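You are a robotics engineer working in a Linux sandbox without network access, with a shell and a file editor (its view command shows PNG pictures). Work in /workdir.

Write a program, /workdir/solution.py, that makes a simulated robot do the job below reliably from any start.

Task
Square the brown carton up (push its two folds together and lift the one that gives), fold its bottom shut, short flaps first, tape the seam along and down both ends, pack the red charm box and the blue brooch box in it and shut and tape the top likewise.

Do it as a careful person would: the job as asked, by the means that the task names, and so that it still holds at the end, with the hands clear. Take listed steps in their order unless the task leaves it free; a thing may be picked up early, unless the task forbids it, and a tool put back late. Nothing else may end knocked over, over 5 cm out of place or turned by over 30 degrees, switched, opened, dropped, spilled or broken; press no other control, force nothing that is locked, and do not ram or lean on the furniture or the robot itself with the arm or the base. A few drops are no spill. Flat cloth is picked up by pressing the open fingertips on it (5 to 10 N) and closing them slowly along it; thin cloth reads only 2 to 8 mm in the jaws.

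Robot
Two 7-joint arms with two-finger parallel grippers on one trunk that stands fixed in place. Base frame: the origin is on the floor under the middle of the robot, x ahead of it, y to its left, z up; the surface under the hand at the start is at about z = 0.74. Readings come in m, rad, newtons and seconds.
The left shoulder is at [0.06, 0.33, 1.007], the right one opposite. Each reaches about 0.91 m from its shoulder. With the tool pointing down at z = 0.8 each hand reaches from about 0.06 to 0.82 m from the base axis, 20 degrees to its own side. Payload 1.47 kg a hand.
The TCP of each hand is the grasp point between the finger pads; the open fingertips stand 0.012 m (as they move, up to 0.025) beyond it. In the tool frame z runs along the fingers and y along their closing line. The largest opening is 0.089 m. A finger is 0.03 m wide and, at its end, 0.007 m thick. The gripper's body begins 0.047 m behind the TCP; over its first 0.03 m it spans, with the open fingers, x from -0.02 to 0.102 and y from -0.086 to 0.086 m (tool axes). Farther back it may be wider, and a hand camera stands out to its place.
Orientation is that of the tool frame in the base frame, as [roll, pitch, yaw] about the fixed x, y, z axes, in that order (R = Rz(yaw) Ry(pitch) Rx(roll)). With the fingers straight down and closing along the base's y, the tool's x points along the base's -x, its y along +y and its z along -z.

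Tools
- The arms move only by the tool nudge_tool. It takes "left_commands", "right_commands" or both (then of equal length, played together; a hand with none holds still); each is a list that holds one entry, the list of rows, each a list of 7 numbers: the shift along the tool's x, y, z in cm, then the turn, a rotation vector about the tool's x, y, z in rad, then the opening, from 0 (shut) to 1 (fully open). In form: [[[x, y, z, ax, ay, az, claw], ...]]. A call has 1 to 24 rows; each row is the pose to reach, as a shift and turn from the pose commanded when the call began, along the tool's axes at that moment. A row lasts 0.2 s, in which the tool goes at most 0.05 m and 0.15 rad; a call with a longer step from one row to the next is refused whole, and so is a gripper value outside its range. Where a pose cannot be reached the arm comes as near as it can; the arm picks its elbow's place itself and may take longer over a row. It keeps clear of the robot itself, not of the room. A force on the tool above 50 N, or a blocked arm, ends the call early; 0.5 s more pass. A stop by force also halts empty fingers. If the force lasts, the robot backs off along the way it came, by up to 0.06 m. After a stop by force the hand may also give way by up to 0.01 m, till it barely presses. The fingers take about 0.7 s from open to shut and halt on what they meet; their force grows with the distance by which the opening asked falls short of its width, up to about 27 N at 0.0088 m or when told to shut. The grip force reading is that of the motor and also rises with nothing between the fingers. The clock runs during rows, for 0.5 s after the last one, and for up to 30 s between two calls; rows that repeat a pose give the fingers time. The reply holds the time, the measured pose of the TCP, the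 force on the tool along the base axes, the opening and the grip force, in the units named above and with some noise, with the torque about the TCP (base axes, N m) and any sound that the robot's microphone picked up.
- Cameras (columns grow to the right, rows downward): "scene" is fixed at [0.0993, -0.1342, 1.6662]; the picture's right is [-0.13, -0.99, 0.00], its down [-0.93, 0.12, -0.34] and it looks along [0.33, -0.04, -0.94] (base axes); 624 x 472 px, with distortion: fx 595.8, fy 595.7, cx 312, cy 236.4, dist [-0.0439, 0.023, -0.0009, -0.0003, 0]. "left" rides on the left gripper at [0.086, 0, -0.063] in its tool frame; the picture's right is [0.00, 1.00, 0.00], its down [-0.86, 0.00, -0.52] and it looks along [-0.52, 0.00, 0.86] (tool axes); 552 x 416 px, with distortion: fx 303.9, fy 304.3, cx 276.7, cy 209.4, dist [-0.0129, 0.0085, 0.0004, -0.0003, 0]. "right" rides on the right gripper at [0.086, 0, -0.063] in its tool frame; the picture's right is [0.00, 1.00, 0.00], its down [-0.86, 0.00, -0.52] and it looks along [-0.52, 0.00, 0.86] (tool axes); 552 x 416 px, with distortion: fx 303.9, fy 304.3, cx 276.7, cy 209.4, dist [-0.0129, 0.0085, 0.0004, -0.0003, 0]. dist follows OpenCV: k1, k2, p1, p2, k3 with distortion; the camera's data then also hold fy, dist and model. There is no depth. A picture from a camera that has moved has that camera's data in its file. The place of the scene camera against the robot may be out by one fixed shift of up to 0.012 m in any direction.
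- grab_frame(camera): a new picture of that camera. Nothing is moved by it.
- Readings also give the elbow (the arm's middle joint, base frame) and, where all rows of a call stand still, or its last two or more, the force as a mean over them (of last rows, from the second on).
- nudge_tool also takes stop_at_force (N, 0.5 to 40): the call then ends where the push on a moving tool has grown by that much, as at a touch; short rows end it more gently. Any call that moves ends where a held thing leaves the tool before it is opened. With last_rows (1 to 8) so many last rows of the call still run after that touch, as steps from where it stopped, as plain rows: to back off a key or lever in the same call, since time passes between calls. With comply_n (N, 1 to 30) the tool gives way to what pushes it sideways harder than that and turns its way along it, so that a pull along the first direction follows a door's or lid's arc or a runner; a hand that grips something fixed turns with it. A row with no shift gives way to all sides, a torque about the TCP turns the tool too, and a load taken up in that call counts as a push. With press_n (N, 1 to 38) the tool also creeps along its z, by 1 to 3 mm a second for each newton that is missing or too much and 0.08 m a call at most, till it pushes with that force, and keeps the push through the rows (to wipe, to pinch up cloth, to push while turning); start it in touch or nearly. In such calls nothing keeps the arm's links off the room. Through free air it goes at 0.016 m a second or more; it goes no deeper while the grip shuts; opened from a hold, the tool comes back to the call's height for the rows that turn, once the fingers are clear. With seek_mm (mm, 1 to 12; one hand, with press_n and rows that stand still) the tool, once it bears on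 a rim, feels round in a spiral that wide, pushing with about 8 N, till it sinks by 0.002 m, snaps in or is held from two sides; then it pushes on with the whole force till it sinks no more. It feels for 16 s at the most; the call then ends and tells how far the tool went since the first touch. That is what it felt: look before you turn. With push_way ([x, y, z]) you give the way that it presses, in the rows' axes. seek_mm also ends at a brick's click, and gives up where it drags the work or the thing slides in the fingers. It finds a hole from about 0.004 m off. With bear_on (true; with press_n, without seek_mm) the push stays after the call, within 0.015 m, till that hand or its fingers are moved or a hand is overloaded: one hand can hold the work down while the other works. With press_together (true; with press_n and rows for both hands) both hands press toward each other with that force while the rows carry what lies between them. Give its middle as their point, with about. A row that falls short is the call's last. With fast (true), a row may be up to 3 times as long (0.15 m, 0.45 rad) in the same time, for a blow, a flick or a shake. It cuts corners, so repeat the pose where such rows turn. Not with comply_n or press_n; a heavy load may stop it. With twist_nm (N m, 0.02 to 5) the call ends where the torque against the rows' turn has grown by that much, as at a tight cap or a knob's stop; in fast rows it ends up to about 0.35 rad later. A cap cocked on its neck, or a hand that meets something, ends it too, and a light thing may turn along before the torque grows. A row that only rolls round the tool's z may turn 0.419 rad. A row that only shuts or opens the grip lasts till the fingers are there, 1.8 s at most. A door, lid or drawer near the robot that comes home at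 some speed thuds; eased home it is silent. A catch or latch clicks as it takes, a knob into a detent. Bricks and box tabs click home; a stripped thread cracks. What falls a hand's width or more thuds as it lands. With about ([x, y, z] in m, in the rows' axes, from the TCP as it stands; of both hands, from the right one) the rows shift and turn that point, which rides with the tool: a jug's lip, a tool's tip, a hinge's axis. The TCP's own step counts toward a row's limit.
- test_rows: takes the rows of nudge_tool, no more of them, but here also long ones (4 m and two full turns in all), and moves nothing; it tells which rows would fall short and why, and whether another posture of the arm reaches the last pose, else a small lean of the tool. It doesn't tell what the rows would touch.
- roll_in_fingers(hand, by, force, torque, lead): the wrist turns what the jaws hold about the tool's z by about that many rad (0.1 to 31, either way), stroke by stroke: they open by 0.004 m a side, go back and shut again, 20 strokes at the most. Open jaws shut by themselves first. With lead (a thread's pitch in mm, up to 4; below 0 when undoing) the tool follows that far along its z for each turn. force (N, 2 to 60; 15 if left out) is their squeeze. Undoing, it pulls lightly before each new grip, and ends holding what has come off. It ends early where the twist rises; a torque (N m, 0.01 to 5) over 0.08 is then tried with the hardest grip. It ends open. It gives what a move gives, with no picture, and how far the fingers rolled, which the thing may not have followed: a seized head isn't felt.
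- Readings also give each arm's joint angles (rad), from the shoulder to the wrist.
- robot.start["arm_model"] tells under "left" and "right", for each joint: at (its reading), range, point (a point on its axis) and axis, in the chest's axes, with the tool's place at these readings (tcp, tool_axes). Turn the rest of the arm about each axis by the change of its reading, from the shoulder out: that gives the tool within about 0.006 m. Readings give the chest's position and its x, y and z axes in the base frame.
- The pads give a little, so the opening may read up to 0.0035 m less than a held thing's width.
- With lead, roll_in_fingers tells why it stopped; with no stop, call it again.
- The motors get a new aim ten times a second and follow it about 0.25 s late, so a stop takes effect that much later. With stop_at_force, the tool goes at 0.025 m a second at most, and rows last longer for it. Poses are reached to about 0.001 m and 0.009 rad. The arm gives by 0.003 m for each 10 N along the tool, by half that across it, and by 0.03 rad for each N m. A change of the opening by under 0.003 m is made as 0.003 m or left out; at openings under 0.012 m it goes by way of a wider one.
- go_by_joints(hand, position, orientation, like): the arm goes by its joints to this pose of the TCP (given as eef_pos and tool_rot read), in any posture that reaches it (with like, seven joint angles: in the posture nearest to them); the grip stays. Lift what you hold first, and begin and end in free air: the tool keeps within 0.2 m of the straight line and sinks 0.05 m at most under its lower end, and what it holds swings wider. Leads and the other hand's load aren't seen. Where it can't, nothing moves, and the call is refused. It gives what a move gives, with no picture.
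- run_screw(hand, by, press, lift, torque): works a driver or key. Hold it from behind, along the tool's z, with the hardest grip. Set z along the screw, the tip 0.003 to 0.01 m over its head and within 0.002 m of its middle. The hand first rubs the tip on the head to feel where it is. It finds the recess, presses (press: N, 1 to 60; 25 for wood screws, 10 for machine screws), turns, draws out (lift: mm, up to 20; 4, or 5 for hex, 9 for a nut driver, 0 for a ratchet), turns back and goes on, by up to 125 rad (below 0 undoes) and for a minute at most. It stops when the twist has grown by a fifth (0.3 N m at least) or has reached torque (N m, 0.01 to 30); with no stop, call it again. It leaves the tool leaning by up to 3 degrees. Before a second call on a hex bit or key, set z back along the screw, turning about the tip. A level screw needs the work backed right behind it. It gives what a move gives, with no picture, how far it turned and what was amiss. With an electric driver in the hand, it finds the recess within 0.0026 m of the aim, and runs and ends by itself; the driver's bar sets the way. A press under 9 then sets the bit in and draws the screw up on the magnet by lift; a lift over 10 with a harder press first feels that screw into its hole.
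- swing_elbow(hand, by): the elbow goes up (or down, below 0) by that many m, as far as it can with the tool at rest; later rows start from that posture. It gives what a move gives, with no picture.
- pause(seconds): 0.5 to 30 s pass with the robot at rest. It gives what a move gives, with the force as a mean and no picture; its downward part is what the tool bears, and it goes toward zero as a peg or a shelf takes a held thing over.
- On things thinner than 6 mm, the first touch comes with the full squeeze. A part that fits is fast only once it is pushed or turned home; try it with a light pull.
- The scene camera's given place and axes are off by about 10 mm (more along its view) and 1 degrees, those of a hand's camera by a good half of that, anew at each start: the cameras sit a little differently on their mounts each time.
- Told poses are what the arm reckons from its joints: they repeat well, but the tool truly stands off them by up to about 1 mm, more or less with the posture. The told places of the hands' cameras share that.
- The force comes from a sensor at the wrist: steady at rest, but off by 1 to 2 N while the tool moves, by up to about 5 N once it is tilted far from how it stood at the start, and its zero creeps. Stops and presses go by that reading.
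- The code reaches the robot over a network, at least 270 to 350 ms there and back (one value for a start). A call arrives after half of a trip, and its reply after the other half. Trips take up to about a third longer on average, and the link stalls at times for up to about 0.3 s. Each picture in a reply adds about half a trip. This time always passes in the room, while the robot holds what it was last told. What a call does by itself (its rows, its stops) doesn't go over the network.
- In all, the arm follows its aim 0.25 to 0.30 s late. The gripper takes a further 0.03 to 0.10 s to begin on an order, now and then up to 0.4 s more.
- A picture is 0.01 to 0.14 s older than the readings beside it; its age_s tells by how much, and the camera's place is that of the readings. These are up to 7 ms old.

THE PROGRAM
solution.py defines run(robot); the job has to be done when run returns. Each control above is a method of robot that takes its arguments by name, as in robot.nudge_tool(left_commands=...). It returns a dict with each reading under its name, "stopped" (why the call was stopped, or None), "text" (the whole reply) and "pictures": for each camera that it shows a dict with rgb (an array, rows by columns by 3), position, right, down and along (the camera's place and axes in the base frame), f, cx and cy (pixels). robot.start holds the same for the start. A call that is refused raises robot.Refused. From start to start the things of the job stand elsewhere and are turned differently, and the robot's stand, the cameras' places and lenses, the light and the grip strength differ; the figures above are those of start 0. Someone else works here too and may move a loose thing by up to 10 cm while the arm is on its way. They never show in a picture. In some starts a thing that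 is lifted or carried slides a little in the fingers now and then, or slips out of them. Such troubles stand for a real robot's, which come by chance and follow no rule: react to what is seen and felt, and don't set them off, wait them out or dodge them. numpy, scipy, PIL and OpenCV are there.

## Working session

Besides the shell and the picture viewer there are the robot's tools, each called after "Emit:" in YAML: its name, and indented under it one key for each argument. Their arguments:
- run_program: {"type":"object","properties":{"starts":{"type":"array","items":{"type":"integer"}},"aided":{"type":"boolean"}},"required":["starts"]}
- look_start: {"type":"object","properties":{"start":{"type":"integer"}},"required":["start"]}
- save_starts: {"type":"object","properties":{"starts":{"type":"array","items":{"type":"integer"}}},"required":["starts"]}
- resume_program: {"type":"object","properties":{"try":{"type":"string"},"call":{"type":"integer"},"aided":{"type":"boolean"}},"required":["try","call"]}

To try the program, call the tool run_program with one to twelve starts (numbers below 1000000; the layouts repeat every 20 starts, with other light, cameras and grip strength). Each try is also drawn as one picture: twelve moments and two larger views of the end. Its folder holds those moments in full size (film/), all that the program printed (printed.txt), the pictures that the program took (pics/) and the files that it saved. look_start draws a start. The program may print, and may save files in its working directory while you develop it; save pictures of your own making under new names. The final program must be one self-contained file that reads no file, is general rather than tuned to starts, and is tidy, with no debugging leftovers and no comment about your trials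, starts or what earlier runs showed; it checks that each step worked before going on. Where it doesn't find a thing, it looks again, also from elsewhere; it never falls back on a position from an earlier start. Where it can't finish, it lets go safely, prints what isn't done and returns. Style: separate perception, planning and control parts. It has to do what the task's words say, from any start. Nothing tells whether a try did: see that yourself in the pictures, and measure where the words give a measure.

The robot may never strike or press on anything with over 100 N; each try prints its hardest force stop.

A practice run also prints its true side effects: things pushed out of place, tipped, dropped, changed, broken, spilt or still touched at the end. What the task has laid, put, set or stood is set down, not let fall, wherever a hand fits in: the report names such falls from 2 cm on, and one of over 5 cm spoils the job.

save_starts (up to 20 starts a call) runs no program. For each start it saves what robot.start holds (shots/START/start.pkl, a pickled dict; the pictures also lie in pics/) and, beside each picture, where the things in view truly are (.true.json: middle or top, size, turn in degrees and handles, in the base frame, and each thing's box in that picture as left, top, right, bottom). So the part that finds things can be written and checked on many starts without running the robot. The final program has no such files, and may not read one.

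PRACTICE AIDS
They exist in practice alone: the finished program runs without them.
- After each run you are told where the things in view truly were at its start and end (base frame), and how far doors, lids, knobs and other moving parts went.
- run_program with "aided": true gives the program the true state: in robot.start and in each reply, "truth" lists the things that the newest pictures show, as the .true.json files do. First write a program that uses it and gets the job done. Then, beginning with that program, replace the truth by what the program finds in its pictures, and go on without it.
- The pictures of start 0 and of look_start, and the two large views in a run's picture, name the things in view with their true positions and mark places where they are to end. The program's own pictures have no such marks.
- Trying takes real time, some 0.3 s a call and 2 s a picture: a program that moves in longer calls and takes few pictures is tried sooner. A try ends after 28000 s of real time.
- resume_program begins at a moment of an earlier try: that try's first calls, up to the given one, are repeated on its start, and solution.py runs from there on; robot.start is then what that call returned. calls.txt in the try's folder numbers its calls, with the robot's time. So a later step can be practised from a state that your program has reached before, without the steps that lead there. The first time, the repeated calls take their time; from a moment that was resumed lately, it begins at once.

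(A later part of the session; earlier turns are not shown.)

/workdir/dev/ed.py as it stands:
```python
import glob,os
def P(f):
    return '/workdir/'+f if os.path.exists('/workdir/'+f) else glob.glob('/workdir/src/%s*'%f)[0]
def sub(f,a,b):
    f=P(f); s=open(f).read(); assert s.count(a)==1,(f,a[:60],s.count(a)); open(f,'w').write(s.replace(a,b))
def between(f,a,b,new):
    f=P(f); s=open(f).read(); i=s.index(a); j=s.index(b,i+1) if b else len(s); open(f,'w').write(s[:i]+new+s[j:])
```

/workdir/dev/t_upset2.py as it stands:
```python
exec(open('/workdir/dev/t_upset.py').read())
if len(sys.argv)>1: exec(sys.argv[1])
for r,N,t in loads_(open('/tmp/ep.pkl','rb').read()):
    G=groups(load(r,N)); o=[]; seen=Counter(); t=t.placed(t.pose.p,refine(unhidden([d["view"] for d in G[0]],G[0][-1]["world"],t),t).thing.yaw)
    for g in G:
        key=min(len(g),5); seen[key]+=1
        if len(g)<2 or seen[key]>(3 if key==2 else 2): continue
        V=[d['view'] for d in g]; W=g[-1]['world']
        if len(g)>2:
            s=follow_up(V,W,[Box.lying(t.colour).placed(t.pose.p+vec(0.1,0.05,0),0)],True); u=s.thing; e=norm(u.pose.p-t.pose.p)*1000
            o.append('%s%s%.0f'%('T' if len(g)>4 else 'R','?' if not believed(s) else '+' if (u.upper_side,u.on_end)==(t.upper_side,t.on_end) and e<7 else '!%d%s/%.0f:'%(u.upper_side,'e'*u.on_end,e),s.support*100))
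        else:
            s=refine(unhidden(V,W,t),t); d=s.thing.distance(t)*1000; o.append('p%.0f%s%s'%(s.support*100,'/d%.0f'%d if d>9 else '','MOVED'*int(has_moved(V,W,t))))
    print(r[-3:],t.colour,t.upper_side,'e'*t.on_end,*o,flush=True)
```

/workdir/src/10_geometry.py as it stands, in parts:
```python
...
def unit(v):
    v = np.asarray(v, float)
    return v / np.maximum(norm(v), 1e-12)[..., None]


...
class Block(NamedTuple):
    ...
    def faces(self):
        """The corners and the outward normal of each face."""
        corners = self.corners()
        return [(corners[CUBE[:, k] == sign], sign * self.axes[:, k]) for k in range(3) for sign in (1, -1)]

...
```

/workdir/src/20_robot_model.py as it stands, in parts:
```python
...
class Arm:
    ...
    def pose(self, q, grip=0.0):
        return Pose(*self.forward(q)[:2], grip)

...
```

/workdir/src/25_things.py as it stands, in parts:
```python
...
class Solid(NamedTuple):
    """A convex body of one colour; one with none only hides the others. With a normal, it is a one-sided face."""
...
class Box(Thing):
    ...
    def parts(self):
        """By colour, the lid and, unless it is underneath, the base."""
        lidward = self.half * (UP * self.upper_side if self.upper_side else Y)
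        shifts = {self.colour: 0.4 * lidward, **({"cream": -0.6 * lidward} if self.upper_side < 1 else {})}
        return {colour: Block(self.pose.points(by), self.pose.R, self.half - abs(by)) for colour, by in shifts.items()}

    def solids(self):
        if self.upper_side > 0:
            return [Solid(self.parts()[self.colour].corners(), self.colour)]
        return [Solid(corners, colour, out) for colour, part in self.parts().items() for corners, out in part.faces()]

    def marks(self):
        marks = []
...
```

```bash
cd /workdir && cat src/30_views.py src/35_finding.py
```

```text
# ======================================================================================
# Perception: pictures and cameras
# ======================================================================================

# Hue, its leeway, and the strengths of tint at which likeness rises and falls, all against the table's grey.
COLOURS = {"grey": (0, 360, (-1, -0.5, 0.07, 0.13)), "tan": (57, 11, (0.24, 0.33, 0.60, 0.75)),
           "orange": (63, 11, (0.55, 0.70, 3, 4)), "red": (3, 16, (0.35, 0.55, 3, 4)),
           "blue": (-120, 22, (0.14, 0.24, 3, 4)), "cream": (62, 20, (0.04, 0.08, 0.24, 0.32))}
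OVEREXPOSED = 235


class View:
    """A picture with the camera that took it and the robot's hull at that moment."""

    def __init__(self, camera, picture, spheres):
        self.camera = camera
        self.rgb = np.asarray(picture["rgb"], np.uint8)
        self.focal = vec(picture["f"], picture.get("fy", picture["f"]))
        self.middle = vec(picture["cx"], picture["cy"])
        self.dist = np.array(picture.get("dist", np.zeros(5)), float)
        axes = np.column_stack([picture["right"], picture["down"], picture["along"]])
        self.told = Pose(vec(*picture["position"]), Rotation.from_matrix(axes).as_matrix())
        self.pose = self.told
        self.clear = self.clear_of(spheres)
        self.soft = cv2.GaussianBlur(self.rgb.astype(np.float32), (0, 0), 0.7) + 6
        self.shade = np.log(self.soft)
        self.tint = -np.diff(self.shade, axis=2)
        self.grey = np.zeros(2, np.float32)
        self.maps = {}

    def correct(self, mount, grey):
        """Apply what is known of the camera: its true place on its mount and its tint of the table."""
        self.pose, self.grey, self.maps = self.told.carry(mount), np.float32(grey), {}
        return self

    def likeness(self, colour):
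        """From 0 to 1, how well each pixel has that colour."""
        if colour not in self.maps:
            hue, spread, strengths = COLOURS[colour]
            x, y = np.moveaxis(self.tint - self.grey, 2, 0)
            off = np.abs(wrap(np.degrees(np.arctan2(y, x)) - hue))
            like = np.interp(np.hypot(x, y), strengths, (0, 1, 1, 0)) * np.clip(2 - off / spread, 0, 1)
            if colour == "cream":
                like = np.maximum(like, self.soft.min(2) > OVEREXPOSED)
            self.maps[colour] = like.astype(np.float32)
        return self.maps[colour]

    def rays(self, pixels):
        """Directions in the camera's own axes."""
        K = np.array([[self.focal[0], 0, self.middle[0]], [0, self.focal[1], self.middle[1]], [0, 0, 1]])
        flat = cv2.undistortPoints(np.asarray(pixels, float).reshape(-1, 1, 2), K, self.dist)[:, 0]
        return unit(np.c_[flat, np.ones(len(flat))])

    def project(self, points):
        local = (points - self.pose.p) @ self.pose.R
        xy = local[..., :2] / np.maximum(local[..., 2:], 1e-3)
        k1, k2, p1, p2, _ = self.dist
        x, y = np.clip(xy[..., 0], -2, 2), np.clip(xy[..., 1], -2, 2)
        r = x * x + y * y
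        radial = 1 + k1 * r + k2 * r * r
        bent = np.stack([x * radial + 2 * p1 * x * y + p2 * (r + 2 * x * x),
                         y * radial + 2 * p2 * x * y + p1 * (r + 2 * y * y)], -1)
        return bent * self.focal + self.middle

    def clear_of(self, spheres):
        """1 where the robot cannot be in the picture, else 0."""
        height, width = self.rgb.shape[:2]
        grid = np.stack(np.meshgrid(np.arange(1.5, width, 4), np.arange(1.5, height, 4)), -1)
        centres = (spheres[:, :3] - self.told.p) @ self.told.R
        radii, reach = spheres[:, 3] * 1.1 + 0.008, norm(centres)
        seen = (reach > radii + 0.012) & (centres[:, 2] > 0)
        hidden = self.rays(grid) @ unit(centres[seen]).T > np.sqrt(1 - (radii[seen] / reach[seen]) ** 2)
        clear = 1 - hidden.any(1).reshape(grid.shape[:2]).astype(np.float32)
        return cv2.resize(clear, (width, height), interpolation=cv2.INTER_NEAREST)

    def without(self, blocks):
        """The same view, blind where the blocks may hide something."""
        view = copy(self)
        view.clear = self.clear.copy()
        for block in blocks:
            corners = block._replace(half=block.half + 0.004).corners()
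            points = np.concatenate([corners + (corner - corners) * t for corner in corners for t in (0, 0.25, 0.5)])
            points = points[(points - self.pose.p) @ self.pose.R[:, 2] > 0.005]
            if len(points) > 2:
                cv2.fillConvexPoly(view.clear, cv2.convexHull(np.int32(self.project(points))), 0.0)
        return view

    @staticmethod
    def sample(image, pixels):
        """Values of a map between its pixels; 0 outside of it."""
        flat = pixels.reshape(-1, 2).astype(np.float32)
        padded = np.resize(flat, (len(flat) // 1024 + 1, 1024, 2))
        values = cv2.remap(image, padded, None, cv2.INTER_LINEAR, borderMode=cv2.BORDER_CONSTANT)
        return values.reshape(-1, *image.shape[2:])[:len(flat)].reshape(pixels.shape[:-1] + image.shape[2:])


def matched_rays(views):
    """Pairs of rays that meet in a feature: both views' numbers and the directions in their own axes."""
    sift, found, pairs = cv2.SIFT_create(1500, contrastThreshold=0.02, enable_precise_upscale=True), [], []
    for view in views:
        keys, marks = sift.detectAndCompute(cv2.cvtColor(view.rgb, cv2.COLOR_RGB2GRAY), view.clear.astype(np.uint8))
        enough = len(keys) > 10
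        found.append(enough and (view.rays([k.pt for k in keys]), np.sqrt(marks / marks.sum(1, keepdims=True))))
    for i, j in itertools.combinations([k for k, f in enumerate(found) if f], 2):
        (rays_i, marks_i), (rays_j, marks_j) = found[i], found[j]
        base = views[j].told.p - views[i].told.p
        if norm(base) < 0.05:
            continue
        planes = unit(np.cross(base, rays_i @ views[i].told.R.T))
        unlike = np.sqrt(np.maximum(2 - 2 * marks_i @ marks_j.T, 0))
        unlike[np.abs(planes @ views[j].told.R @ rays_j.T) > 0.09] = 2
        order = np.argpartition(unlike, 1, axis=1)[:, :2]
        best, second = np.take_along_axis(unlike, order, 1).T
        mutual = unlike.argmin(0)[order[:, 0]] == np.arange(len(order))
        pairs += [(i, j, rays_i[k], rays_j[order[k, 0]])
                  for k in np.flatnonzero(mutual & (best < 0.75 * second) & (best < 0.5))]
    return [np.array(column) for column in zip(*pairs)]


def calibrate(views):
    """Each camera's true place on its mount, such that the features of all views line up."""
    cameras = sorted({view.camera for view in views})
    doubt = np.array([vec(0.008, 0.008, 0.008, 0.014, 0.014, 0.014) * (1.0 if name == "scene" else 0.55)
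                      for name in cameras])
    pairs = matched_rays(views)

    def corrections(x):
        return {name: Pose(row[:3], from_rotvec(row[3:])) for name, row in zip(cameras, x.reshape(-1, 6) * doubt)}

    def misses(x):
        fixes = corrections(x)
        poses = [view.told.carry(fixes[view.camera]) for view in views]
        p, R = np.array([pose.p for pose in poses]), np.array([pose.R for pose in poses])
        i, j, a, b = pairs
        a, b, base = np.einsum("nij,nj->ni", R[i], a), np.einsum("nij,nj->ni", R[j], b), p[j] - p[i]
        return (np.cross(a, b) * base).sum(1) / np.hypot(norm(np.cross(base, a)), norm(np.cross(base, b)))

    x = np.zeros(doubt.size)
    if not pairs or len(pairs[0]) < 150:
        return corrections(x)
    for scale in (0.03, 0.015, 0.007, 0.004, 0.002, 0.002):
        weight = 1 / (1 + (misses(x) / scale) ** 2) / (3 * scale)
        x = least_squares(lambda y: np.r_[misses(y) * weight, y], x, max_nfev=4).x
    return corrections(x)


def table_tint(views):
    """The commonest near-neutral tint in front of the robot, in the views of one camera."""
    spots = level_grid(np.arange(0.25, 0.7, 0.01), np.arange(-0.5, 0.3, 0.01), TABLE)
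    tints = []
    for view in views:
        pixels = view.project(spots)
        tints.append(view.sample(view.tint, pixels)[view.sample(view.clear, pixels) > 0.99])
    tints, grey = np.concatenate(tints), np.zeros(2)
    for reach in (0.2, 0.12, 0.08, 0.06, 0.05):
        near = tints[norm(tints - grey) < reach]
        grey = np.median(near, 0) if len(near) > 50 else grey
    return grey


def level_grid(xs, ys, z):
    return np.stack(np.broadcast_arrays(xs[:, None], ys[None, :], z), -1)


def colour_at(views, colour, points):
    """The likeness of a colour at points, over the views that show them, and how many do."""
    total, count = 0, 0
    for view in views:
        pixels = view.project(points)
        seen = view.sample(view.clear, pixels)
        total, count = total + seen * view.sample(view.likeness(colour), pixels), count + seen
    return total / np.maximum(count, 1), count


# ======================================================================================
# Perception: finding things
# ======================================================================================

CELL = 0.004
HIDDEN = 0.2


class Sighting(NamedTuple):
    """support is the share of the thing's outline that the pictures bear out, or HIDDEN if too little is in view."""
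    thing: Thing
    support: float


def find_table(views):
    """The grey top, from its near edge and its sides."""
    xs, ys = np.arange(0.0, 1.3, 0.005), np.arange(-1.0, 0.8, 0.005)
    grid = level_grid(xs, ys, TABLE)
    bright = [view.sample(view.shade[..., 1], view.project(grid)) for view in views]
    greys = [colour_at([view], "grey", grid) for view in views]
    total = 0
    for shade, (grey, seen) in zip(bright, greys):
        usual = shade[(grey > 0.5) & (grid[..., 0] > 0.25) & (grid[..., 0] < 0.7)]
        if len(usual):
            total = total + grey * (shade > np.median(usual) - 0.55)
    top = np.float32(total / np.maximum(sum(seen for _, seen in greys), 1))

    def step(profile):
        return np.convolve(profile, np.r_[np.ones(4), 0, -np.ones(4)] / 4, "same")

    best = None
    for yaw in np.arange(-20, 20.1, 0.5):
        turned = grid @ turn(UP, yaw).T
        image = View.sample(top, (turned[..., 1::-1] - (ys[0], xs[0])) / 0.005)
        across, along = step(image[(xs > 0.3) & (xs < 0.7)].mean(0)), step(image[:, (ys > -0.45) & (ys < 0.15)].mean(1))
        near = np.argmax(along * (xs > 0.16) * (xs < 0.55))
        right, left = np.argmax(across * (ys < -0.25)), np.argmin(across * (ys > 0))
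        sharpness = along[near] + across[right] - across[left]
        if best is None or sharpness > best[0]:
            pose = Pose(turn(UP, yaw) @ vec(xs[near], ys[right], 0), turn(UP, yaw))
            best = sharpness, Table(pose, ys[left] - ys[right])
    return best[1] if best[0] > 0.9 else None


def find_leaflet(views, table):
    """Blocks round the leaflet that stands at the back, from the features on its face."""
    i, j, a, b = matched_rays(views)
    p, R = np.array([view.pose.p for view in views]), np.array([view.pose.R for view in views])
    a, b, base = np.einsum("nij,nj->ni", R[i], a), np.einsum("nij,nj->ni", R[j], b), p[j] - p[i]
    normal = np.cross(a, b)
    points = p[i] + a * ((np.cross(base, b) * normal).sum(1) / (normal ** 2).sum(1))[:, None]
    sure = (norm(normal) > 0.2) & (np.abs((base * unit(normal)).sum(1)) < 0.002)
    points = points[sure & (points[:, 2] > TABLE + 0.02) & (points[:, 2] < TABLE + 0.3) & (table.inset(points) > 0)]
    if len(points) < 30:
        return None
    terms = np.c_[np.ones(len(points)), points[:, 1], points[:, 2] - TABLE]
    picks = np.random.default_rng(0).integers(len(points), size=(200, 3))
    planes = (np.linalg.pinv(terms[picks]) @ points[picks, :1])[..., 0]
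    face = np.abs(planes @ terms.T - points[:, 0]) < 0.005
    face = face[face.sum(1).argmax()]
    foot, drift, slant = np.linalg.lstsq(terms[face], points[face, 0], rcond=None)[0]
    axes = frame(UP, vec(1, -drift, 0))
    sideways = np.percentile((points[face] - vec(foot, 0, 0)) @ axes[:, 1], (0.5, 99.5))
    half = max(LEAFLET_SIZE[1] / 2, LEAFLET_SIZE[1] - 0.02 - np.ptp(sideways) / 2)
    stand = Pose(vec(foot, 0, TABLE) + axes[:, 1] * sideways.mean(), axes)
    lean = np.degrees(np.arctan(slant * axes[0, 0]))
    front = Pose(stand.p, axes @ turn(vec(0, 1, 0), lean))
    return [Block.between((0, -half, 0), (0.06, half, LEAFLET_SIZE[2] / cos(lean)), front),
            Block.between((0.1, -half, 0), (LEAFLET_SIZE[0], half, LEAFLET_SIZE[2] * 0.75), stand)]


def likely_places(views, thing, centre, reach, yaws, table, count):
    """The thing at the few places and turns where its colours fit best."""
    marks = thing.marks()
    pad = int(max(norm(mark.points).max() for mark in marks) / CELL) + 2
    cells = 2 * int(reach / CELL / 2)
    xs, ys = (c + CELL * np.arange(-cells - pad, cells + pad + 1) for c in centre[:2])
    scores = np.zeros((len(yaws), cells + 1, cells + 1), np.float32)
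    for mark in marks:
        grid = level_grid(xs, ys, mark.z)
        image = np.float32(colour_at(views, mark.colour, grid)[0] * (table.inset(grid) > -0.03))
        image = cv2.GaussianBlur(image, (0, 0), 0.8) * (mark.weight / len(mark.points))
        for score, yaw in zip(scores, yaws):
            for i, j in np.round(mark.points @ turn(UP, yaw)[:2, :2].T / CELL).astype(int) + pad:
                score += image[i:i + 2 * cells + 1:2, j:j + 2 * cells + 1:2]
    places = []
    for _ in range(count):
        k, i, j = np.unravel_index(scores.argmax(), scores.shape)
        if scores[k, i, j] > 0.2:
            places.append(thing.placed(vec(xs[pad + 2 * i], ys[pad + 2 * j]), yaws[k]))
        scores[np.abs(wrap(yaws - yaws[k])) < 9, max(i - 1, 0):i + 2, max(j - 1, 0):j + 2] = 0
    return places


def outline(view, solids):
    """Points along the solids' outline in a view: two vertex numbers, share, outward normal, colour."""
    vertices = np.concatenate([solid.vertices for solid in solids])
    pixels, depths = np.float32(view.project(vertices)), (vertices - view.pose.p) @ view.pose.R[:, 2]
    covered = {solid.colour: np.zeros(view.clear.shape, np.uint8) for solid in solids}
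    rows, first = [], 0
    for solid in solids:
        own = slice(first, first + len(solid.vertices))
        ring, first = first + cv2.convexHull(pixels[own], returnPoints=False)[:, 0], own.stop
        if depths[own].min() < 0.02 or not solid.shows_to(view.pose.p):
            continue
        cv2.fillConvexPoly(covered[solid.colour], np.int32(pixels[ring] * 16), 1, cv2.LINE_8, 4)
        for a, b in zip(ring, np.roll(ring, -1)):
            dx, dy = pixels[b] - pixels[a]
            count = int(np.hypot(dx, dy) / 6 + 0.6) * bool(solid.colour)
            rows += [(a, b, (k + 0.5) / count, dy, -dx, list(covered).index(solid.colour)) for k in range(count)]
    rows = np.array(rows).reshape(-1, 6)
    a, b, share, normals = rows[:, 0].astype(int), rows[:, 1].astype(int), rows[:, 2:3], unit(rows[:, 3:5])
    colours = np.array(list(covered))[rows[:, 5].astype(int)]
    at = view.project(vertices[a] * (1 - share) + vertices[b] * share)
    keep = np.minimum(view.sample(view.clear, at + 5 * normals), view.sample(view.clear, at - 5 * normals)) > 0.99
    for colour, mask in covered.items():
        outside = view.sample(mask, at + 2.2 * normals) + view.sample(mask, at + 5 * normals) == 0
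        keep &= outside | (colours != colour) & bool(colour)
    return a[keep], b[keep], share[keep], normals[keep], colours[keep]


def nearest_edges(view, at, normals, colours, window):
    """How many pixels outward the colour really ends, and how clearly."""
    offsets = np.arange(-window - 4, window + 4.1, 0.5)
    pixels = at[:, None] + normals[:, None] * offsets[:, None]
    tangents = normals[:, None, ::-1] * (1, -1)
    rgb = 1 + sum(view.sample(view.soft, pixels + k * tangents) for k in (-1.5, 0, 1.5)) / 3
    like = np.zeros(pixels.shape[:2])
    for colour in set(colours):
        like[colours == colour] = view.sample(view.likeness(colour), pixels[colours == colour])
    change, usual = rgb[:, 10:-6] - rgb[:, 6:-10], rgb[:, 8:-8]
    lighter = (change * unit(usual)).sum(-1)
    strength = np.hypot(norm(change - lighter[..., None] * unit(usual)), 0.2 * lighter) / norm(usual)
    inside = np.maximum.reduce([like[:, k:k - 16] for k in (0, 2, 4)])
    outside = np.maximum(like[:, 13:-3], like[:, 15:-1])
    visible = view.sample(view.clear, pixels[:, 8:-8] + 3 * normals[:, None])
    clarity = strength * inside * visible * (1 - 0.85 * outside)
    peak = (clarity / (1 + (offsets[8:-8] / (1.5 * window)) ** 2)).argmax(1)
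    near = strength * (np.abs(np.arange(strength.shape[1]) - peak[:, None]) <= 3)
    near = np.maximum(near - 0.6 * near.max(1, keepdims=True), 0) + 1e-12
    return near @ offsets[8:-8] / near.sum(1), np.clip(clarity[np.arange(len(peak)), peak] / 0.03, 0, 1)


def fit_outline(views, solids_for, doubts, windows=(12, 8, 5, 3, 3)):
    """The changes, of about the size of doubts, with which a model's outline lies on the pictures' edges."""
    x, support = np.zeros(len(doubts)), 0.0
    for window in windows:
        solids = solids_for(x * doubts)
        shapes = np.array([np.concatenate([solid.vertices for solid in solids_for((x + nudge) * doubts)])
                           for nudge in np.r_[np.zeros((1, len(x))), 0.01 * np.eye(len(x))]])
        found = []
        for view in views:
            a, b, share, normals, colours = outline(view, solids)
            if len(a) > 3:
                at = view.project(shapes[:, a] * (1 - share) + shapes[:, b] * share)
                slopes = ((at[1:] - at[0]) * normals).sum(-1).T / 0.01
                found.append((slopes, *nearest_edges(view, at[0], normals, colours, window)))
        if sum(len(f[0]) for f in found) < 20:
            return x * doubts, HIDDEN
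        slopes, gaps, clarity = map(np.concatenate, zip(*found))
        step = np.zeros(len(x))
        for scale in (window, window / 2, window / 3, window / 3):
            weight = 0.2 * clarity / (1 + ((gaps - slopes @ step) / scale) ** 2) ** 2
            step = np.linalg.solve(slopes.T * weight @ slopes + np.eye(len(x)), slopes.T @ (weight * gaps) - x)
        x = x + step
        support = float(np.mean((clarity > 0.4) & (np.abs(gaps - slopes @ step) < 2)))
    return x * doubts, support


def refine(views, thing):
    change, support = fit_outline(views, lambda x: thing.varied(x).solids(), thing.doubts())
    return Sighting(thing.varied(change), support)


def bare_share(views, thing):
    """The share of a thing's silhouette in which the pictures show the bare table."""
    bare = []
    for view in views:
        covered = np.zeros(view.clear.shape, np.uint8)
        for solid in sorted(thing.solids(), key=lambda solid: not solid.colour):
            cv2.fillConvexPoly(covered, cv2.convexHull(np.int32(view.project(solid.vertices))), int(bool(solid.colour)))
        bare.append(view.likeness("grey")[cv2.erode(covered, np.ones((5, 5))) * view.clear > 0])
    return np.concatenate(bare).sum() / (1 + sum(map(len, bare)))


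def refine_held(views, thing, pinch):
    """A thing in the jaws may have slid along the pads, which lie across its y, and turned about the pinch.

    The fit's other changes only take up the camera's errors.
    """
    def slid(x):
        R = from_rotvec(x[3:])
        return replace(thing, pose=thing.pose.carry(Pose(pinch - R @ pinch + x[:3], R)))

    doubts, windows = vec(0.01, 0.0007, 0.004, 0.008, 0.1, 0.008), (40, 24, 12, 8, 5, 5)
    fits = [fit_outline(views, lambda x: slid(x).solids(), doubts, windows[first:]) for first in (3, 1, 0)]
    change, support = next(fit for fit in fits if fit[1] > max(support for _, support in fits) - 0.05)
    return Sighting(slid(change * (1, 0, 1, 0, 1, 0)), support)


def find(views, thing, table, reach=None, turns=180):
    """The best sighting of a thing within reach of where it is thought to be, or else on the whole table."""
    centre = thing.pose.p if reach else table.pose.points(vec(TABLE_DEPTH / 2, table.width / 2, 0))
    yaws = thing.yaw + np.arange(-turns, turns + 1, 5.0)
    guesses = likely_places(views, thing, centre, reach or table.width / 2 + 0.05, yaws, table, 3)
    return max((refine(views, guess) for guess in guesses + [thing] * bool(reach)),
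               key=lambda sighting: sighting.support, default=Sighting(thing, 0.0))


def right_way_round(views, flat):
    """A flat carton's outline fits two ways; the slots of its upper layer tell which is true."""
    def slot_darkness(carton):
        level = Pose(at_height(carton.pose.p, TABLE + 0.01), turn(UP, carton.yaw))
        spots = level.points(level_grid(np.arange(-0.044, -0.017, 0.001), np.r_[-115:-55:5, 60:120:5] / 1000, 0.0))
        depth = 0.0
        for view in views:
            pixels = view.project(spots)
            seen = view.sample(view.clear, pixels).min(0) > 0.99
            if seen.sum() > 5:
                profile = view.sample(view.shade[..., 1], pixels)[:, seen].mean(1)
                depth += np.median(profile) - profile.min()
        return depth

    return refine(views, max((flat, flat.moved(0, 0, 180)), key=slot_darkness))


def tape_shown(views, carton, end=0):
    """For stretches of the seam, or of the end at 1 or -1, whether tape shows there; None where no view tells.

    Tape differs in tint from the card beside it.
    """
    up = carton.upper_end * UP
    if end:
        normal, middles = end * X, [end * X * (HALF_LENGTH + BOARD) + up * height for height in (0.038, 0.024, 0.009)]
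    else:
        normal, middles = up, [X * along + up * (LONG_HINGE + BOARD) for along in np.linspace(-0.094, 0.094, 10)]
    across = vec(-0.055, -0.047, -0.014, -0.008, 0.008, 0.014, 0.047, 0.055)[:, None, None] * Y
    verdicts = []
    for middle in middles:
        patch = carton.pose.points(middle + across + np.linspace(-0.004, 0.004, 5)[:, None] * np.cross(Y, normal))
        contrasts = []
        for view in views:
            pixels = view.project(patch)
            facing = unit(view.pose.p - carton.pose.points(middle)) @ carton.pose.R @ normal
            if facing > 0.35 and view.sample(view.clear, pixels).min() > 0.99:
                tints = view.sample(view.tint, pixels).mean(1)
                contrasts.append(norm(tints[2:6] - tints[[0, 1, 6, 7]].mean(0)).min())
        verdicts.append(bool(max(contrasts) > 0.055) if contrasts else None)
    return verdicts


def shows_inside(views, carton, box):
    """Whether a good part of a box's lid shows on the carton's floor."""
    length, width, height = BOX_SIZES[box.colour]
    spots = level_grid(np.arange(-HALF_LENGTH, HALF_LENGTH, CELL), np.arange(-HALF_WIDTH, HALF_WIDTH, CELL), height)
    spots = at_height(carton.pose.p, carton.floor_height) + spots @ turn(UP, carton.yaw).T
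    return max(colour_at([view], box.colour, spots)[0].sum() for view in views) * CELL ** 2 > 0.15 * length * width
```

```bash
cd /workdir && cat > /tmp/e.py <<'EOF'
exec(open('/workdir/dev/ed.py').read())
sub('25','''        return [Solid(corners, colour, out) for colour, part in self.parts().items() for corners, out in part.faces()]
''','''        return [Solid(corners, colour, out) for colour, part in self.parts().items() for corners, out in part.faces()
                if out @ unit(part.centre - self.pose.p) > -0.5]
''')
EOF
python3 /tmp/e.py && cat dev/t_upset.py && time python3 dev/t_upset2.py
```

```text
# upset boxes: data of run 093 etc.  groups() -> (run, colour, true box, [records])
exec(open('/workdir/dev/pt.py').read())
NAME={'red':'red charm box','blue':'blue brooch box'}
def kind(c,T):
    z=T['centre'][2]-TABLE; k=int(np.abs(BOX_SIZES[c]/2-z).argmin())
    if abs(BOX_SIZES[c][k]/2-z)>0.002 or T['tilt']<80: return None
    return ((0,True),(0,False),(-1,False))[k]
def episodes(rs=('089_start103','063_start44','066_start44','091_start103',*['093_start%d'%k for k in (142,144,145,146,147,149)])):
    for r in rs:
        E={}; cur={}
        for n in ns(r):
            d=loads_(open('/workdir/runs/%s/v%04d.pkl'%(r,n),'rb').read())
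            for c in NAME:
                T=d['T'].get(NAME[c])
                if T: cur[c]=(c,kind(c,T),tuple(T['centre']),T['yaw'])
                if c in cur and cur[c][1] and not d['held']: E.setdefault(cur[c],[]).append(n)
        for (c,k,p,yaw),N in E.items(): yield r,c,k,vec(*p),yaw,N
def load(r,N):
    D=[rec(r+'/',n) for n in N]
    if r.startswith('089'):
        S=state(r+'/',11)
        for d in D: d['world']=S['job']['world']; d['view'].correct(S['eyes']['mounts'][d['camera']],S['eyes']['greys'][d['camera']])
    return D
def paint(v,t):
    M={}
    for s in t.solids():
        if s.shows_to(v.pose.p) and ((s.vertices-v.pose.p)@v.pose.R[:,2]).min()>0.02: cv2.fillConvexPoly(M.setdefault(s.colour,np.zeros(v.clear.shape,np.uint8)),cv2.convexHull(np.int32(v.project(s.vertices))),1)
    return M
def true_box(c,k,p,yaw,D):
    def fit(t): return sum((m*(d['view'].likeness(c)-0.3)*d['view'].clear).sum() for d in D[:14] for cc,m in paint(d['view'],t).items() if cc==c)
    return max((Box.lying(c,*k).placed(p,yaw+a) for a in (0,90,180,270)),key=fit)
def groups(D):
    """tours (>=5 views ending in scene,left,right), triples and pairs"""
    out=[]; loose=[]; i=0
    while i<len(D):
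        if D[i]['camera']!='scene': loose.append(D[i]); i+=1; continue
        g=[D[i]]; i+=1
        while i<len(D) and D[i]['n']==g[-1]['n']+1 and D[i]['camera']!='scene': g.append(D[i]); i+=1
        out.append(loose+g); loose=[]
    return out
def crops(D,t,*more,size=50):
    ims=[]
    for d in D:
        v=d['view']; u,=unhidden([v],d['world'],t); x,y=v.project(t.pose.p).astype(int); h,w=v.rgb.shape[:2]; s=max(size,int(0.085*v.focal[0]/norm(t.pose.p-v.pose.p)))
        if 0<x<w and 0<y<h:
            im=draw(u,*(more or [t])); im=(im*(0.6+0.4*u.clear[...,None])).astype(np.uint8); ims.append(cv2.resize(np.pad(im,((s,s),(s,s),(0,0)))[y:y+2*s,x:x+2*s],(240,240),interpolation=cv2.INTER_CUBIC))
    return ims
103 blue 0 e T+97
t44 red 0  T+83 p85 p100
t44 red 0  R+89 p100 p100
103 blue 0 e R+98 R+95 T+96 p100 p100 R+97 p78
142 blue 0 e R+95 T+99 p74 R+100 T+97 p74 p100
144 red 0 e R+88 R+90 p90 p88 p92
144 blue 0 e R+85 p90 p79
144 blue 0  R+93 p92 p88
145 red 0 e R+93 p74 p65/d13
145 red -1  R+99 p81 R+99 p81 p80
146 red 0 e R+88 R+88 p71 p69 p81
147 red 0 e R+95 T+91 p79 p89/d10
147 red 0  R+90 p81 R+100 p84 p79
149 red 0 e R+99 p74 p94
149 blue 0 e R+94 R+93 p66 p66 p71/d9
real	0m31.593s
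user	0m36.089s
sys	0m0.364s
```

```bash
cd /workdir && cat src/80_job.py src/90_run.py
```

```text
# ======================================================================================
# The job
# ======================================================================================

ATTEMPTS = 5


class Held(NamedTuple):
    """A thing as it lay, the pose on it at which the tool took it, and the opening that frees it."""
    thing: Thing
    grasp: Pose
    open_grip: float


class Bench:
    """Keeps track of where things are, and brings the hands to them."""

    def __init__(self, robot):
        self.hands = Hands(robot)
        self.planner = Planner(self.hands.arms)
        self.eyes, self.mover, self.worker = Eyes(self.hands), Mover(self.hands, self.planner), Worker(self.hands)
        self.world, self.rounds = None, 0
        self.views, self.rivals, self.held, self.lost, self.homes = [], [], {}, {}, {}

    @property
    def carton(self):
        return self.world.things["carton"]

    @property
    def tactics(self):
        return Tactics(self.planner, self.world)

    def adopt(self, world):
        self.world, self.mover.blocks, self.mover.middle = world, world.blocks, world.middle

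    def expect(self, carton, *rivals):
        """Note the state that the carton should be in, and others that it may be in instead."""
        self.world.things["carton"], self.rivals = carton, list(rivals)

    def in_hand(self, side):
        thing, grasp, _ = self.held[side]
        return replace(thing, pose=self.hands.pose(side).carry(grasp.inverse()))

    def look(self, *cameras):
        hiding = [block for side in self.held for block in self.in_hand(side).blocks()]
        return [view.without(hiding) for view in self.eyes.look(*cameras)]

    def tour(self):
        """Bring the free hands' cameras to one viewpoint after another, a little elsewhere each time round."""
        shift = 0.05 * heading(110 * self.rounds) * bool(self.rounds)
        self.rounds += 1
        self.mover.stand_by()
        for side in [side for side in SIDES if side not in self.held]:
            out = self.hands.arms[side].mirror
            y = out * 0.25 - 0.1
            for eye, target, rolls in (((0.33, y, 1.2), (0.62, -0.12, TABLE), (150, 180, 210)),
                                       ((0.38, y - out * 0.22, 1.22), (0.62, out * 0.1 - 0.1, TABLE), (90, -90)),
                                       ((0.36, y - out * 0.05, 1.19), (0.7, -0.12, 0.8), (0,)),
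                                       ((0.42, y, 1.28), (0.48, y - out * 0.06, TABLE), (0,))):
                if self.mover.point_camera(side, eye + shift, vec(*target), rolls):
                    yield side
            self.mover.stand_by(side)
        yield from ("scene", *SIDES)

    def survey(self):
        """Look at the table from many places, which also tells how the cameras sit."""
        self.views = [self.hands.picture(camera) for camera in self.tour()]
        self.eyes.calibrate(self.views)
        self.adopt(first_world(self.views))

    def update(self, sought=()):
        """Take over what the latest views show; returns the names of the things that they do."""
        seen = set()
        for name, thing in {**self.world.things, **self.lost}.items():
            guesses = [thing, *self.rivals] if name == "carton" else [thing]
            sighting = follow_up(self.views, self.world, guesses, name in sought or name in self.lost)
            if believed(sighting):
                self.world.things[name] = sighting.thing
                self.lost.pop(name, None)
                seen.add(name)
        return seen

    def review(self, *wanted):
        """Stand back and see where everything is; look from other places for the carton and what else is wanted."""
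        self.mover.stand_by()
        self.views = self.look()
        missing = {"carton", *wanted} - self.update()
        if missing:
            self.views = [view for camera in self.tour() for view in self.look(camera)]
            missing -= self.update(missing)
        if missing:
            raise Setback(f"the {missing.pop()} was not found")
        self.rivals = []

    def locate(self, name):
        if name in self.lost:
            self.review(name)
        return self.world.things[name]

    def approach(self, name, planning):
        """Bring the hands over a thing that is still where it was seen; returns the plan and its paths."""
        plan, confirmed = None, False
        for _ in range(ATTEMPTS):
            thing = self.locate(name)
            plan = plan if confirmed else planning(thing)
            if not plan:
                raise Cramped(f"the hands have no room at the {name}")
            self.mover.begin(plan, thing)
            views = unhidden(self.look("scene", *plan.tracks), self.world, thing)
            sighting = refine(views, thing)
            clear = believed(sighting) or confirmed and sighting.support > 0.6 * enough_support(thing)
            if clear and sighting.thing.distance(thing) < (0.02 if confirmed else 0.01):
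                thing = self.world.things[name] = refine(views + unhidden(self.views, self.world, thing), thing).thing
                paths = plan.paths(thing)
                self.worker.play(paths, "hover")
                return plan, paths
            self.review(name)
            confirmed = self.world.things[name].distance(thing) < 0.005
        raise Setback(f"the {name} does not keep still")

    def close_in(self, name, planning):
        """Go on till the hands all but touch the thing, and take a last look."""
        plan, paths = self.approach(name, planning)
        self.worker.approach(paths, "near")
        if has_moved(self.look("scene", *paths), self.world, self.world.things[name]):
            self.worker.approach(paths, "hover")
            raise Setback(f"the {name} has moved")
        return plan, paths

    def work_on_carton(self, planning, action, outcomes=None):
        """Do something to the carton and see what has become of it; outcomes gives its likely states."""
        plan, paths = self.close_in("carton", planning)
        self.expect(*(outcomes(self.carton) if outcomes else [plan.goal]), self.carton)
        action(paths)
        self.review()

    def set_right(self, name, planning):
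        """Turn a thing that has fallen; how it then lies is to be seen anew."""
        plan, paths = self.close_in(name, planning)
        self.lost[name] = self.world.things[name] = plan.goal
        self.worker.carry(paths)

    def pick_up(self, name, planning, grasp, width, load):
        paths = self.close_in(name, planning)[1]
        (side, path), = paths.items()
        self.worker.grasp(paths, width)
        self.hands.load[side], self.mover.cares[side] = load, carrying_cares(grasp, self.world.table)
        self.held[side] = Held(self.world.things.pop(name), grasp, path["near"][0].grip)
        self.homes.setdefault(name, self.held[side].thing)
        self.worker.play(paths, "lift", step=0.012)

    def present_grasp(self, side):
        """The tool's pose on the thing that it holds, which may have slid in the fingers."""
        if not self.hands.holds(side):
            raise Setback("the hand lost what it held")
        thing, grasp, _ = self.held[side]
        sighting = refine_held(self.eyes.look(side), self.in_hand(side), grasp.p)
        if sighting.support < 0.3 or thing.upper_side < 1:
            return grasp
        return sighting.thing.pose.inverse().carry(self.hands.pose(side)).gripping(grasp.grip)

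    def sound_grasp(self, side, leeway):
        """The present grasp; what has slid too far is put down, to be taken anew."""
        grasp, held, palm = self.present_grasp(side), self.held[side], vec(0, 0, -0.1)
        if norm(grasp.points(palm) - held.grasp.points(palm)) > leeway:
            self.mover.stand_by(other(side))
            self.put_down(side, held.thing)
            raise Setback(f"the {held.thing.name} had slid in the fingers")
        return grasp

    def put_down(self, side, there):
        _, grasp, open_grip = self.held[side]
        plan = self.tactics.put_back(there, side, grasp, open_grip)
        if not plan:
            raise Setback(f"the place for the {there.name} is out of reach")
        self.mover.begin(plan, there)
        self.worker.set_down({side: putting_back(there, self.present_grasp(side), open_grip)})
        self.let_go(side)
        self.world.things[there.name] = there
        self.review(there.name)

    def let_go(self, side):
        self.hands.load[side], self.mover.cares[side] = NO_LOAD, ()
        return self.held.pop(side).thing

    def recover(self):
        """After a setback, get clear and see how things stand."""
        for side in [side for side in self.held if not self.hands.holds(side)]:
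            thing = self.let_go(side)
            self.lost[thing.name] = thing
        if self.world:
            self.worker.withdraw(self.carton)
            self.review()


class Job(Bench):
    """Each step looks, plans, acts and checks; after a Setback it can be run again."""

    def __init__(self, robot):
        super().__init__(robot)
        self.berth_way, self.packed, self.rips = None, set(), Counter()
        self.troubles = Setback, robot.Refused

    def square(self):
        for limit in (EASY, HARD, HARD):
            if self.carton.skew < 45 and worst([self.tactics.square(self.carton)]) > limit:
                self.work_on_carton(self.tactics.drag_to_square, self.worker.drag)
        if self.carton.skew < SQUARE_ENOUGH:
            self.work_on_carton(self.tactics.square, self.worker.square,
                                lambda carton: [carton.opened(skew) for skew in (84, 70, 50, 30)])
        if self.carton.skew < SQUARE_ENOUGH:
            raise Setback("the carton is not square")

    def turn_up(self, end):
        def need(carton):
            return [self.tactics.fold_short(carton) if end == BOTTOM else self.tactics.carry(carton, carton, 0.02)]

        for _ in range(6):
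            if self.carton.upper_end == end:
                return
            self.work_on_carton(lambda carton: self.tactics.tip_toward(carton, end, need), self.worker.tip)
        raise Setback("the carton did not turn over")

    def make_room(self, need):
        """Carry the carton to where what comes next is easy, unless it is so already."""
        lift = 0.005 if self.packed else 0.02
        action = self.worker.tip if self.carton.long_flaps.max() > LONG_FOLDED else self.worker.carry
        for limit in (EASY, HARD):
            if worst(need(self.carton)) > limit:
                self.work_on_carton(lambda carton: self.tactics.carry_for(carton, need, lift), action)

    def fold_short(self, end):
        self.turn_up(end)
        for deepest in SHORT_FOLD + vec(0, 10):
            if self.carton.short_flaps.min() < SHORT_FOLDED:
                if not self.tactics.fold_short(self.carton):
                    self.make_room(lambda carton: [self.tactics.fold_short(carton)])
                self.work_on_carton(partial(self.tactics.fold_short, deepest=deepest), self.worker.fold_short,
                                    lambda carton: [carton.folded(angle) for angle in (SHORT_REST, SHORT_REST / 2)])
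        if self.carton.short_flaps.min() < SHORT_FOLDED:
            raise Setback("the short flaps did not stay down")

    def fold_long(self, end):
        self.fold_short(end)
        if self.carton.long_flaps.max() < LONG_FOLDED:
            self.make_room(self.tactics.for_taping)
        if self.carton.long_flaps.min() < LONG_FOLDED:
            self.work_on_carton(self.tactics.fold_long, self.worker.fold_long, lambda carton: [
                carton.folded(90, angles) for angles in (LONG_REST, (LONG_REST, 0), (0, LONG_REST))])
        if self.carton.long_flaps.min() < LONG_FOLDED:
            raise Setback("the long flaps did not fold")

    def right_gun(self):
        self.set_right(Gun.name, lambda gun: self.tactics.right_gun(gun, self.homes.get(Gun.name, gun)))

    def take_gun(self):
        if self.held:
            return
        for _ in range(3):
            if not self.tactics.take_gun(self.locate(Gun.name)):
                self.right_gun()
        self.pick_up(Gun.name, self.tactics.take_gun, GUN_GRASP, HANDLE_HIGH[1] - HANDLE_LOW[1], gun_load(GUN_GRASP))

    def tape(self, end):
        if self.carton.upper_end != end or not self.tactics.tape(self.carton):
            self.put_gun_back()
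            self.fold_long(end)
            self.make_room(self.tactics.for_taping)
        self.take_gun()
        plans = self.tactics.tape(self.carton)
        if not plans:
            raise Setback("the seam is out of the gun's reach")
        rolling, shut, steady = plans
        self.mover.begin(rolling, self.carton)
        self.mover.begin(shut, self.carton)
        views = self.look("scene", "left")
        sighting = refine(views, self.carton)
        if sighting.support < 0.4 or sighting.thing.distance(self.carton) > 0.015:
            raise Setback("the carton has moved")
        self.expect(refine(views + self.views, self.carton).thing)
        grasp, (direction,) = self.sound_grasp("right", 0.025), rolling.tracks["right"].choice
        taper = Taper(self.worker, taping(self.carton, grasp, direction), direction, self.rips)
        self.expect(self.carton.folded(90, 90), self.carton.folded(90, LONG_REST))
        with self.worker.holding(shut.paths(self.carton)):
            taper.start()
        self.mover.stand_by("left")
        taper.cross()
        self.mover.begin(steady, self.carton)
        with self.worker.holding(steady.paths(self.carton)):
            taper.finish()
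        self.review()
        if self.carton.long_flaps.min() < SHUT or self.tape_is_missing():
            raise Setback("the tape does not cover the seam and both ends")
        self.expect(self.carton.sealed())
        self.rips.clear()

    def tape_is_missing(self):
        """An end that the pictures leave in doubt is looked at from close by; out of reach, the sound has to tell."""
        carton = self.carton
        for end in BOTH_WAYS:
            wall = level_frame(carton, carton.lid_height - 0.03, end).carry(Pose(X * HALF_LENGTH, np.eye(3)))
            eyes = [wall.points(vec(x, y, z)) for x, z in ((0.17, 0.22), (0.11, 0.2), (0.12, 0.27))
                    for y in (0, 0.1, -0.1)]
            if not all(tape_shown(self.views, carton, end)):
                if any(self.mover.point_camera("left", eye, wall.p) for eye in eyes):
                    self.views += self.look("left")
        self.mover.stand_by()
        shown = {end: tape_shown(self.views, carton, end) for end in (0, *BOTH_WAYS)}
        return (any(False in stretches for stretches in shown.values())
                or any(None in shown[end] and self.rips[end] < len(shown[end]) for end in BOTH_WAYS))

    def put_gun_back(self):
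        home = self.homes.get(Gun.name)
        if home and (self.held or not self.locate(Gun.name).lies_like(home)):
            self.take_gun()
            self.put_down("right", home)
            if not self.locate(Gun.name).lies_like(home):
                raise Setback("the tape gun is not in its place")
        self.homes.pop(Gun.name, None)

    def take_box(self, box):
        if not self.held:
            box = self.locate(box.name)
            self.pick_up(box.name, self.tactics.take_box, box_grasp(box), 2 * box.half[1], box_load(box))
        return next(iter(self.held))

    def make_way(self):
        """Put down what is held, or else put the box that is most in the way further off."""
        for side, held in self.held.items():
            return self.put_down(side, held.thing)
        for box in sorted(self.world.boxes, key=lambda box: box.blocks()[0].distance(self.world.middle)):
            take = self.tactics.take_box(box)
            there = take and self.tactics.out_of_the_way(box, *take.tracks)
            if there:
                return self.put_down(self.take_box(box), there)

    def for_packing(self, carton):
        return self.tactics.for_packing(carton, [self.berth_way] if self.packed else BERTH_WAYS)

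    def prepare_packing(self):
        self.make_room(self.for_packing)
        plans = self.for_packing(self.carton)
        if worst(plans) == np.inf:
            raise Cramped("the carton cannot be packed where it stands")
        self.berth_way, = (track.choice for track in plans[0].tracks.values())

    def is_inside(self, box):
        """Look into the carton for a box, from right above it if it does not show at once."""
        if shows_inside(self.views, self.carton, box):
            return True
        for side in SIDES:
            if self.mover.point_camera(side, at_height(self.carton.pose.p, TABLE + 0.4), self.carton.pose.p):
                return shows_inside(self.look(side), self.carton, box)
        return False

    def ready_box(self, name):
        """See to it that a box lies so that a hand can take it and bring it into the carton."""
        for _ in range(3):
            self.locate(name)
            if worst(self.tactics.for_packing(self.carton, [self.berth_way])) > HARD:
                self.prepare_packing()
            if not self.locate(name).on_end:
                return
            self.set_right(name, self.tactics.lay_down)

    def pack(self, colour):
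        box = Box.lying(colour)
        if box.name not in self.lost or not self.is_inside(box):
            if not self.held:
                self.ready_box(box.name)
            side = self.take_box(box)
            box = self.held[side].thing
            self.approach("carton", lambda carton: self.tactics.pack(carton, box, side, self.berth_way))
            grasp = self.sound_grasp(side, 0.011)
            self.worker.set_down({side: packing(self.carton, box, grasp, *self.berth_way)})
            lay = self.let_go(side)
            self.review()
            if box.upper_side >= 0 and not self.is_inside(box):
                self.lost[box.name] = lay
                raise Setback(f"the {box.name} is not in the carton")
        self.lost.pop(box.name, None)
        self.packed.add(box.name)
        self.mover.stand_by()

    def steps(self):
        def closing(name, end):
            return [(f"fold the {name}'s short flaps", partial(self.fold_short, end)),
                    (f"fold the {name}'s long flaps", partial(self.fold_long, end)),
                    ("take the tape gun", self.take_gun),
                    (f"tape the {name}", partial(self.tape, end)),
                    ("put the tape gun back", self.put_gun_back)]

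        return [("find the things", self.survey),
                ("square the carton up", self.square),
                ("turn its bottom up", partial(self.turn_up, BOTTOM)),
                *closing("bottom", BOTTOM),
                ("turn its top up", partial(self.turn_up, TOP)),
                ("set it ready for packing", self.prepare_packing),
                ("pack the red box", partial(self.pack, "red")),
                ("pack the blue box", partial(self.pack, "blue")),
                *closing("top", TOP)]

    def attempt(self, name, step):
        """Try a step till it works; tells whether it did."""
        trouble = None
        for _ in range(ATTEMPTS):
            try:
                if trouble:
                    self.recover()
                if isinstance(trouble, Cramped):
                    self.make_way()
                step()
                return True
            except self.troubles as setback:
                trouble = setback
                print(f"Could not {name} yet: {setback}")
        return False

    def give_up(self):
        """Get clear, and put down what is held: where it lay, or else right below the hand."""
        with suppress(*self.troubles):
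            self.recover()
        for side, held in list(self.held.items()):
            with suppress(*self.troubles):
                self.put_down(side, held.thing)
        for side, held in self.held.items():
            with suppress(*self.troubles):
                self.worker.set_down_here(side, held.open_grip)

    def do(self):
        steps = self.steps()
        while steps and self.attempt(*steps[0]):
            del steps[0]
        if steps:
            self.give_up()
            print("Not done:", "; ".join(name for name, _ in steps))


def run(robot):
    Job(robot).do()
```

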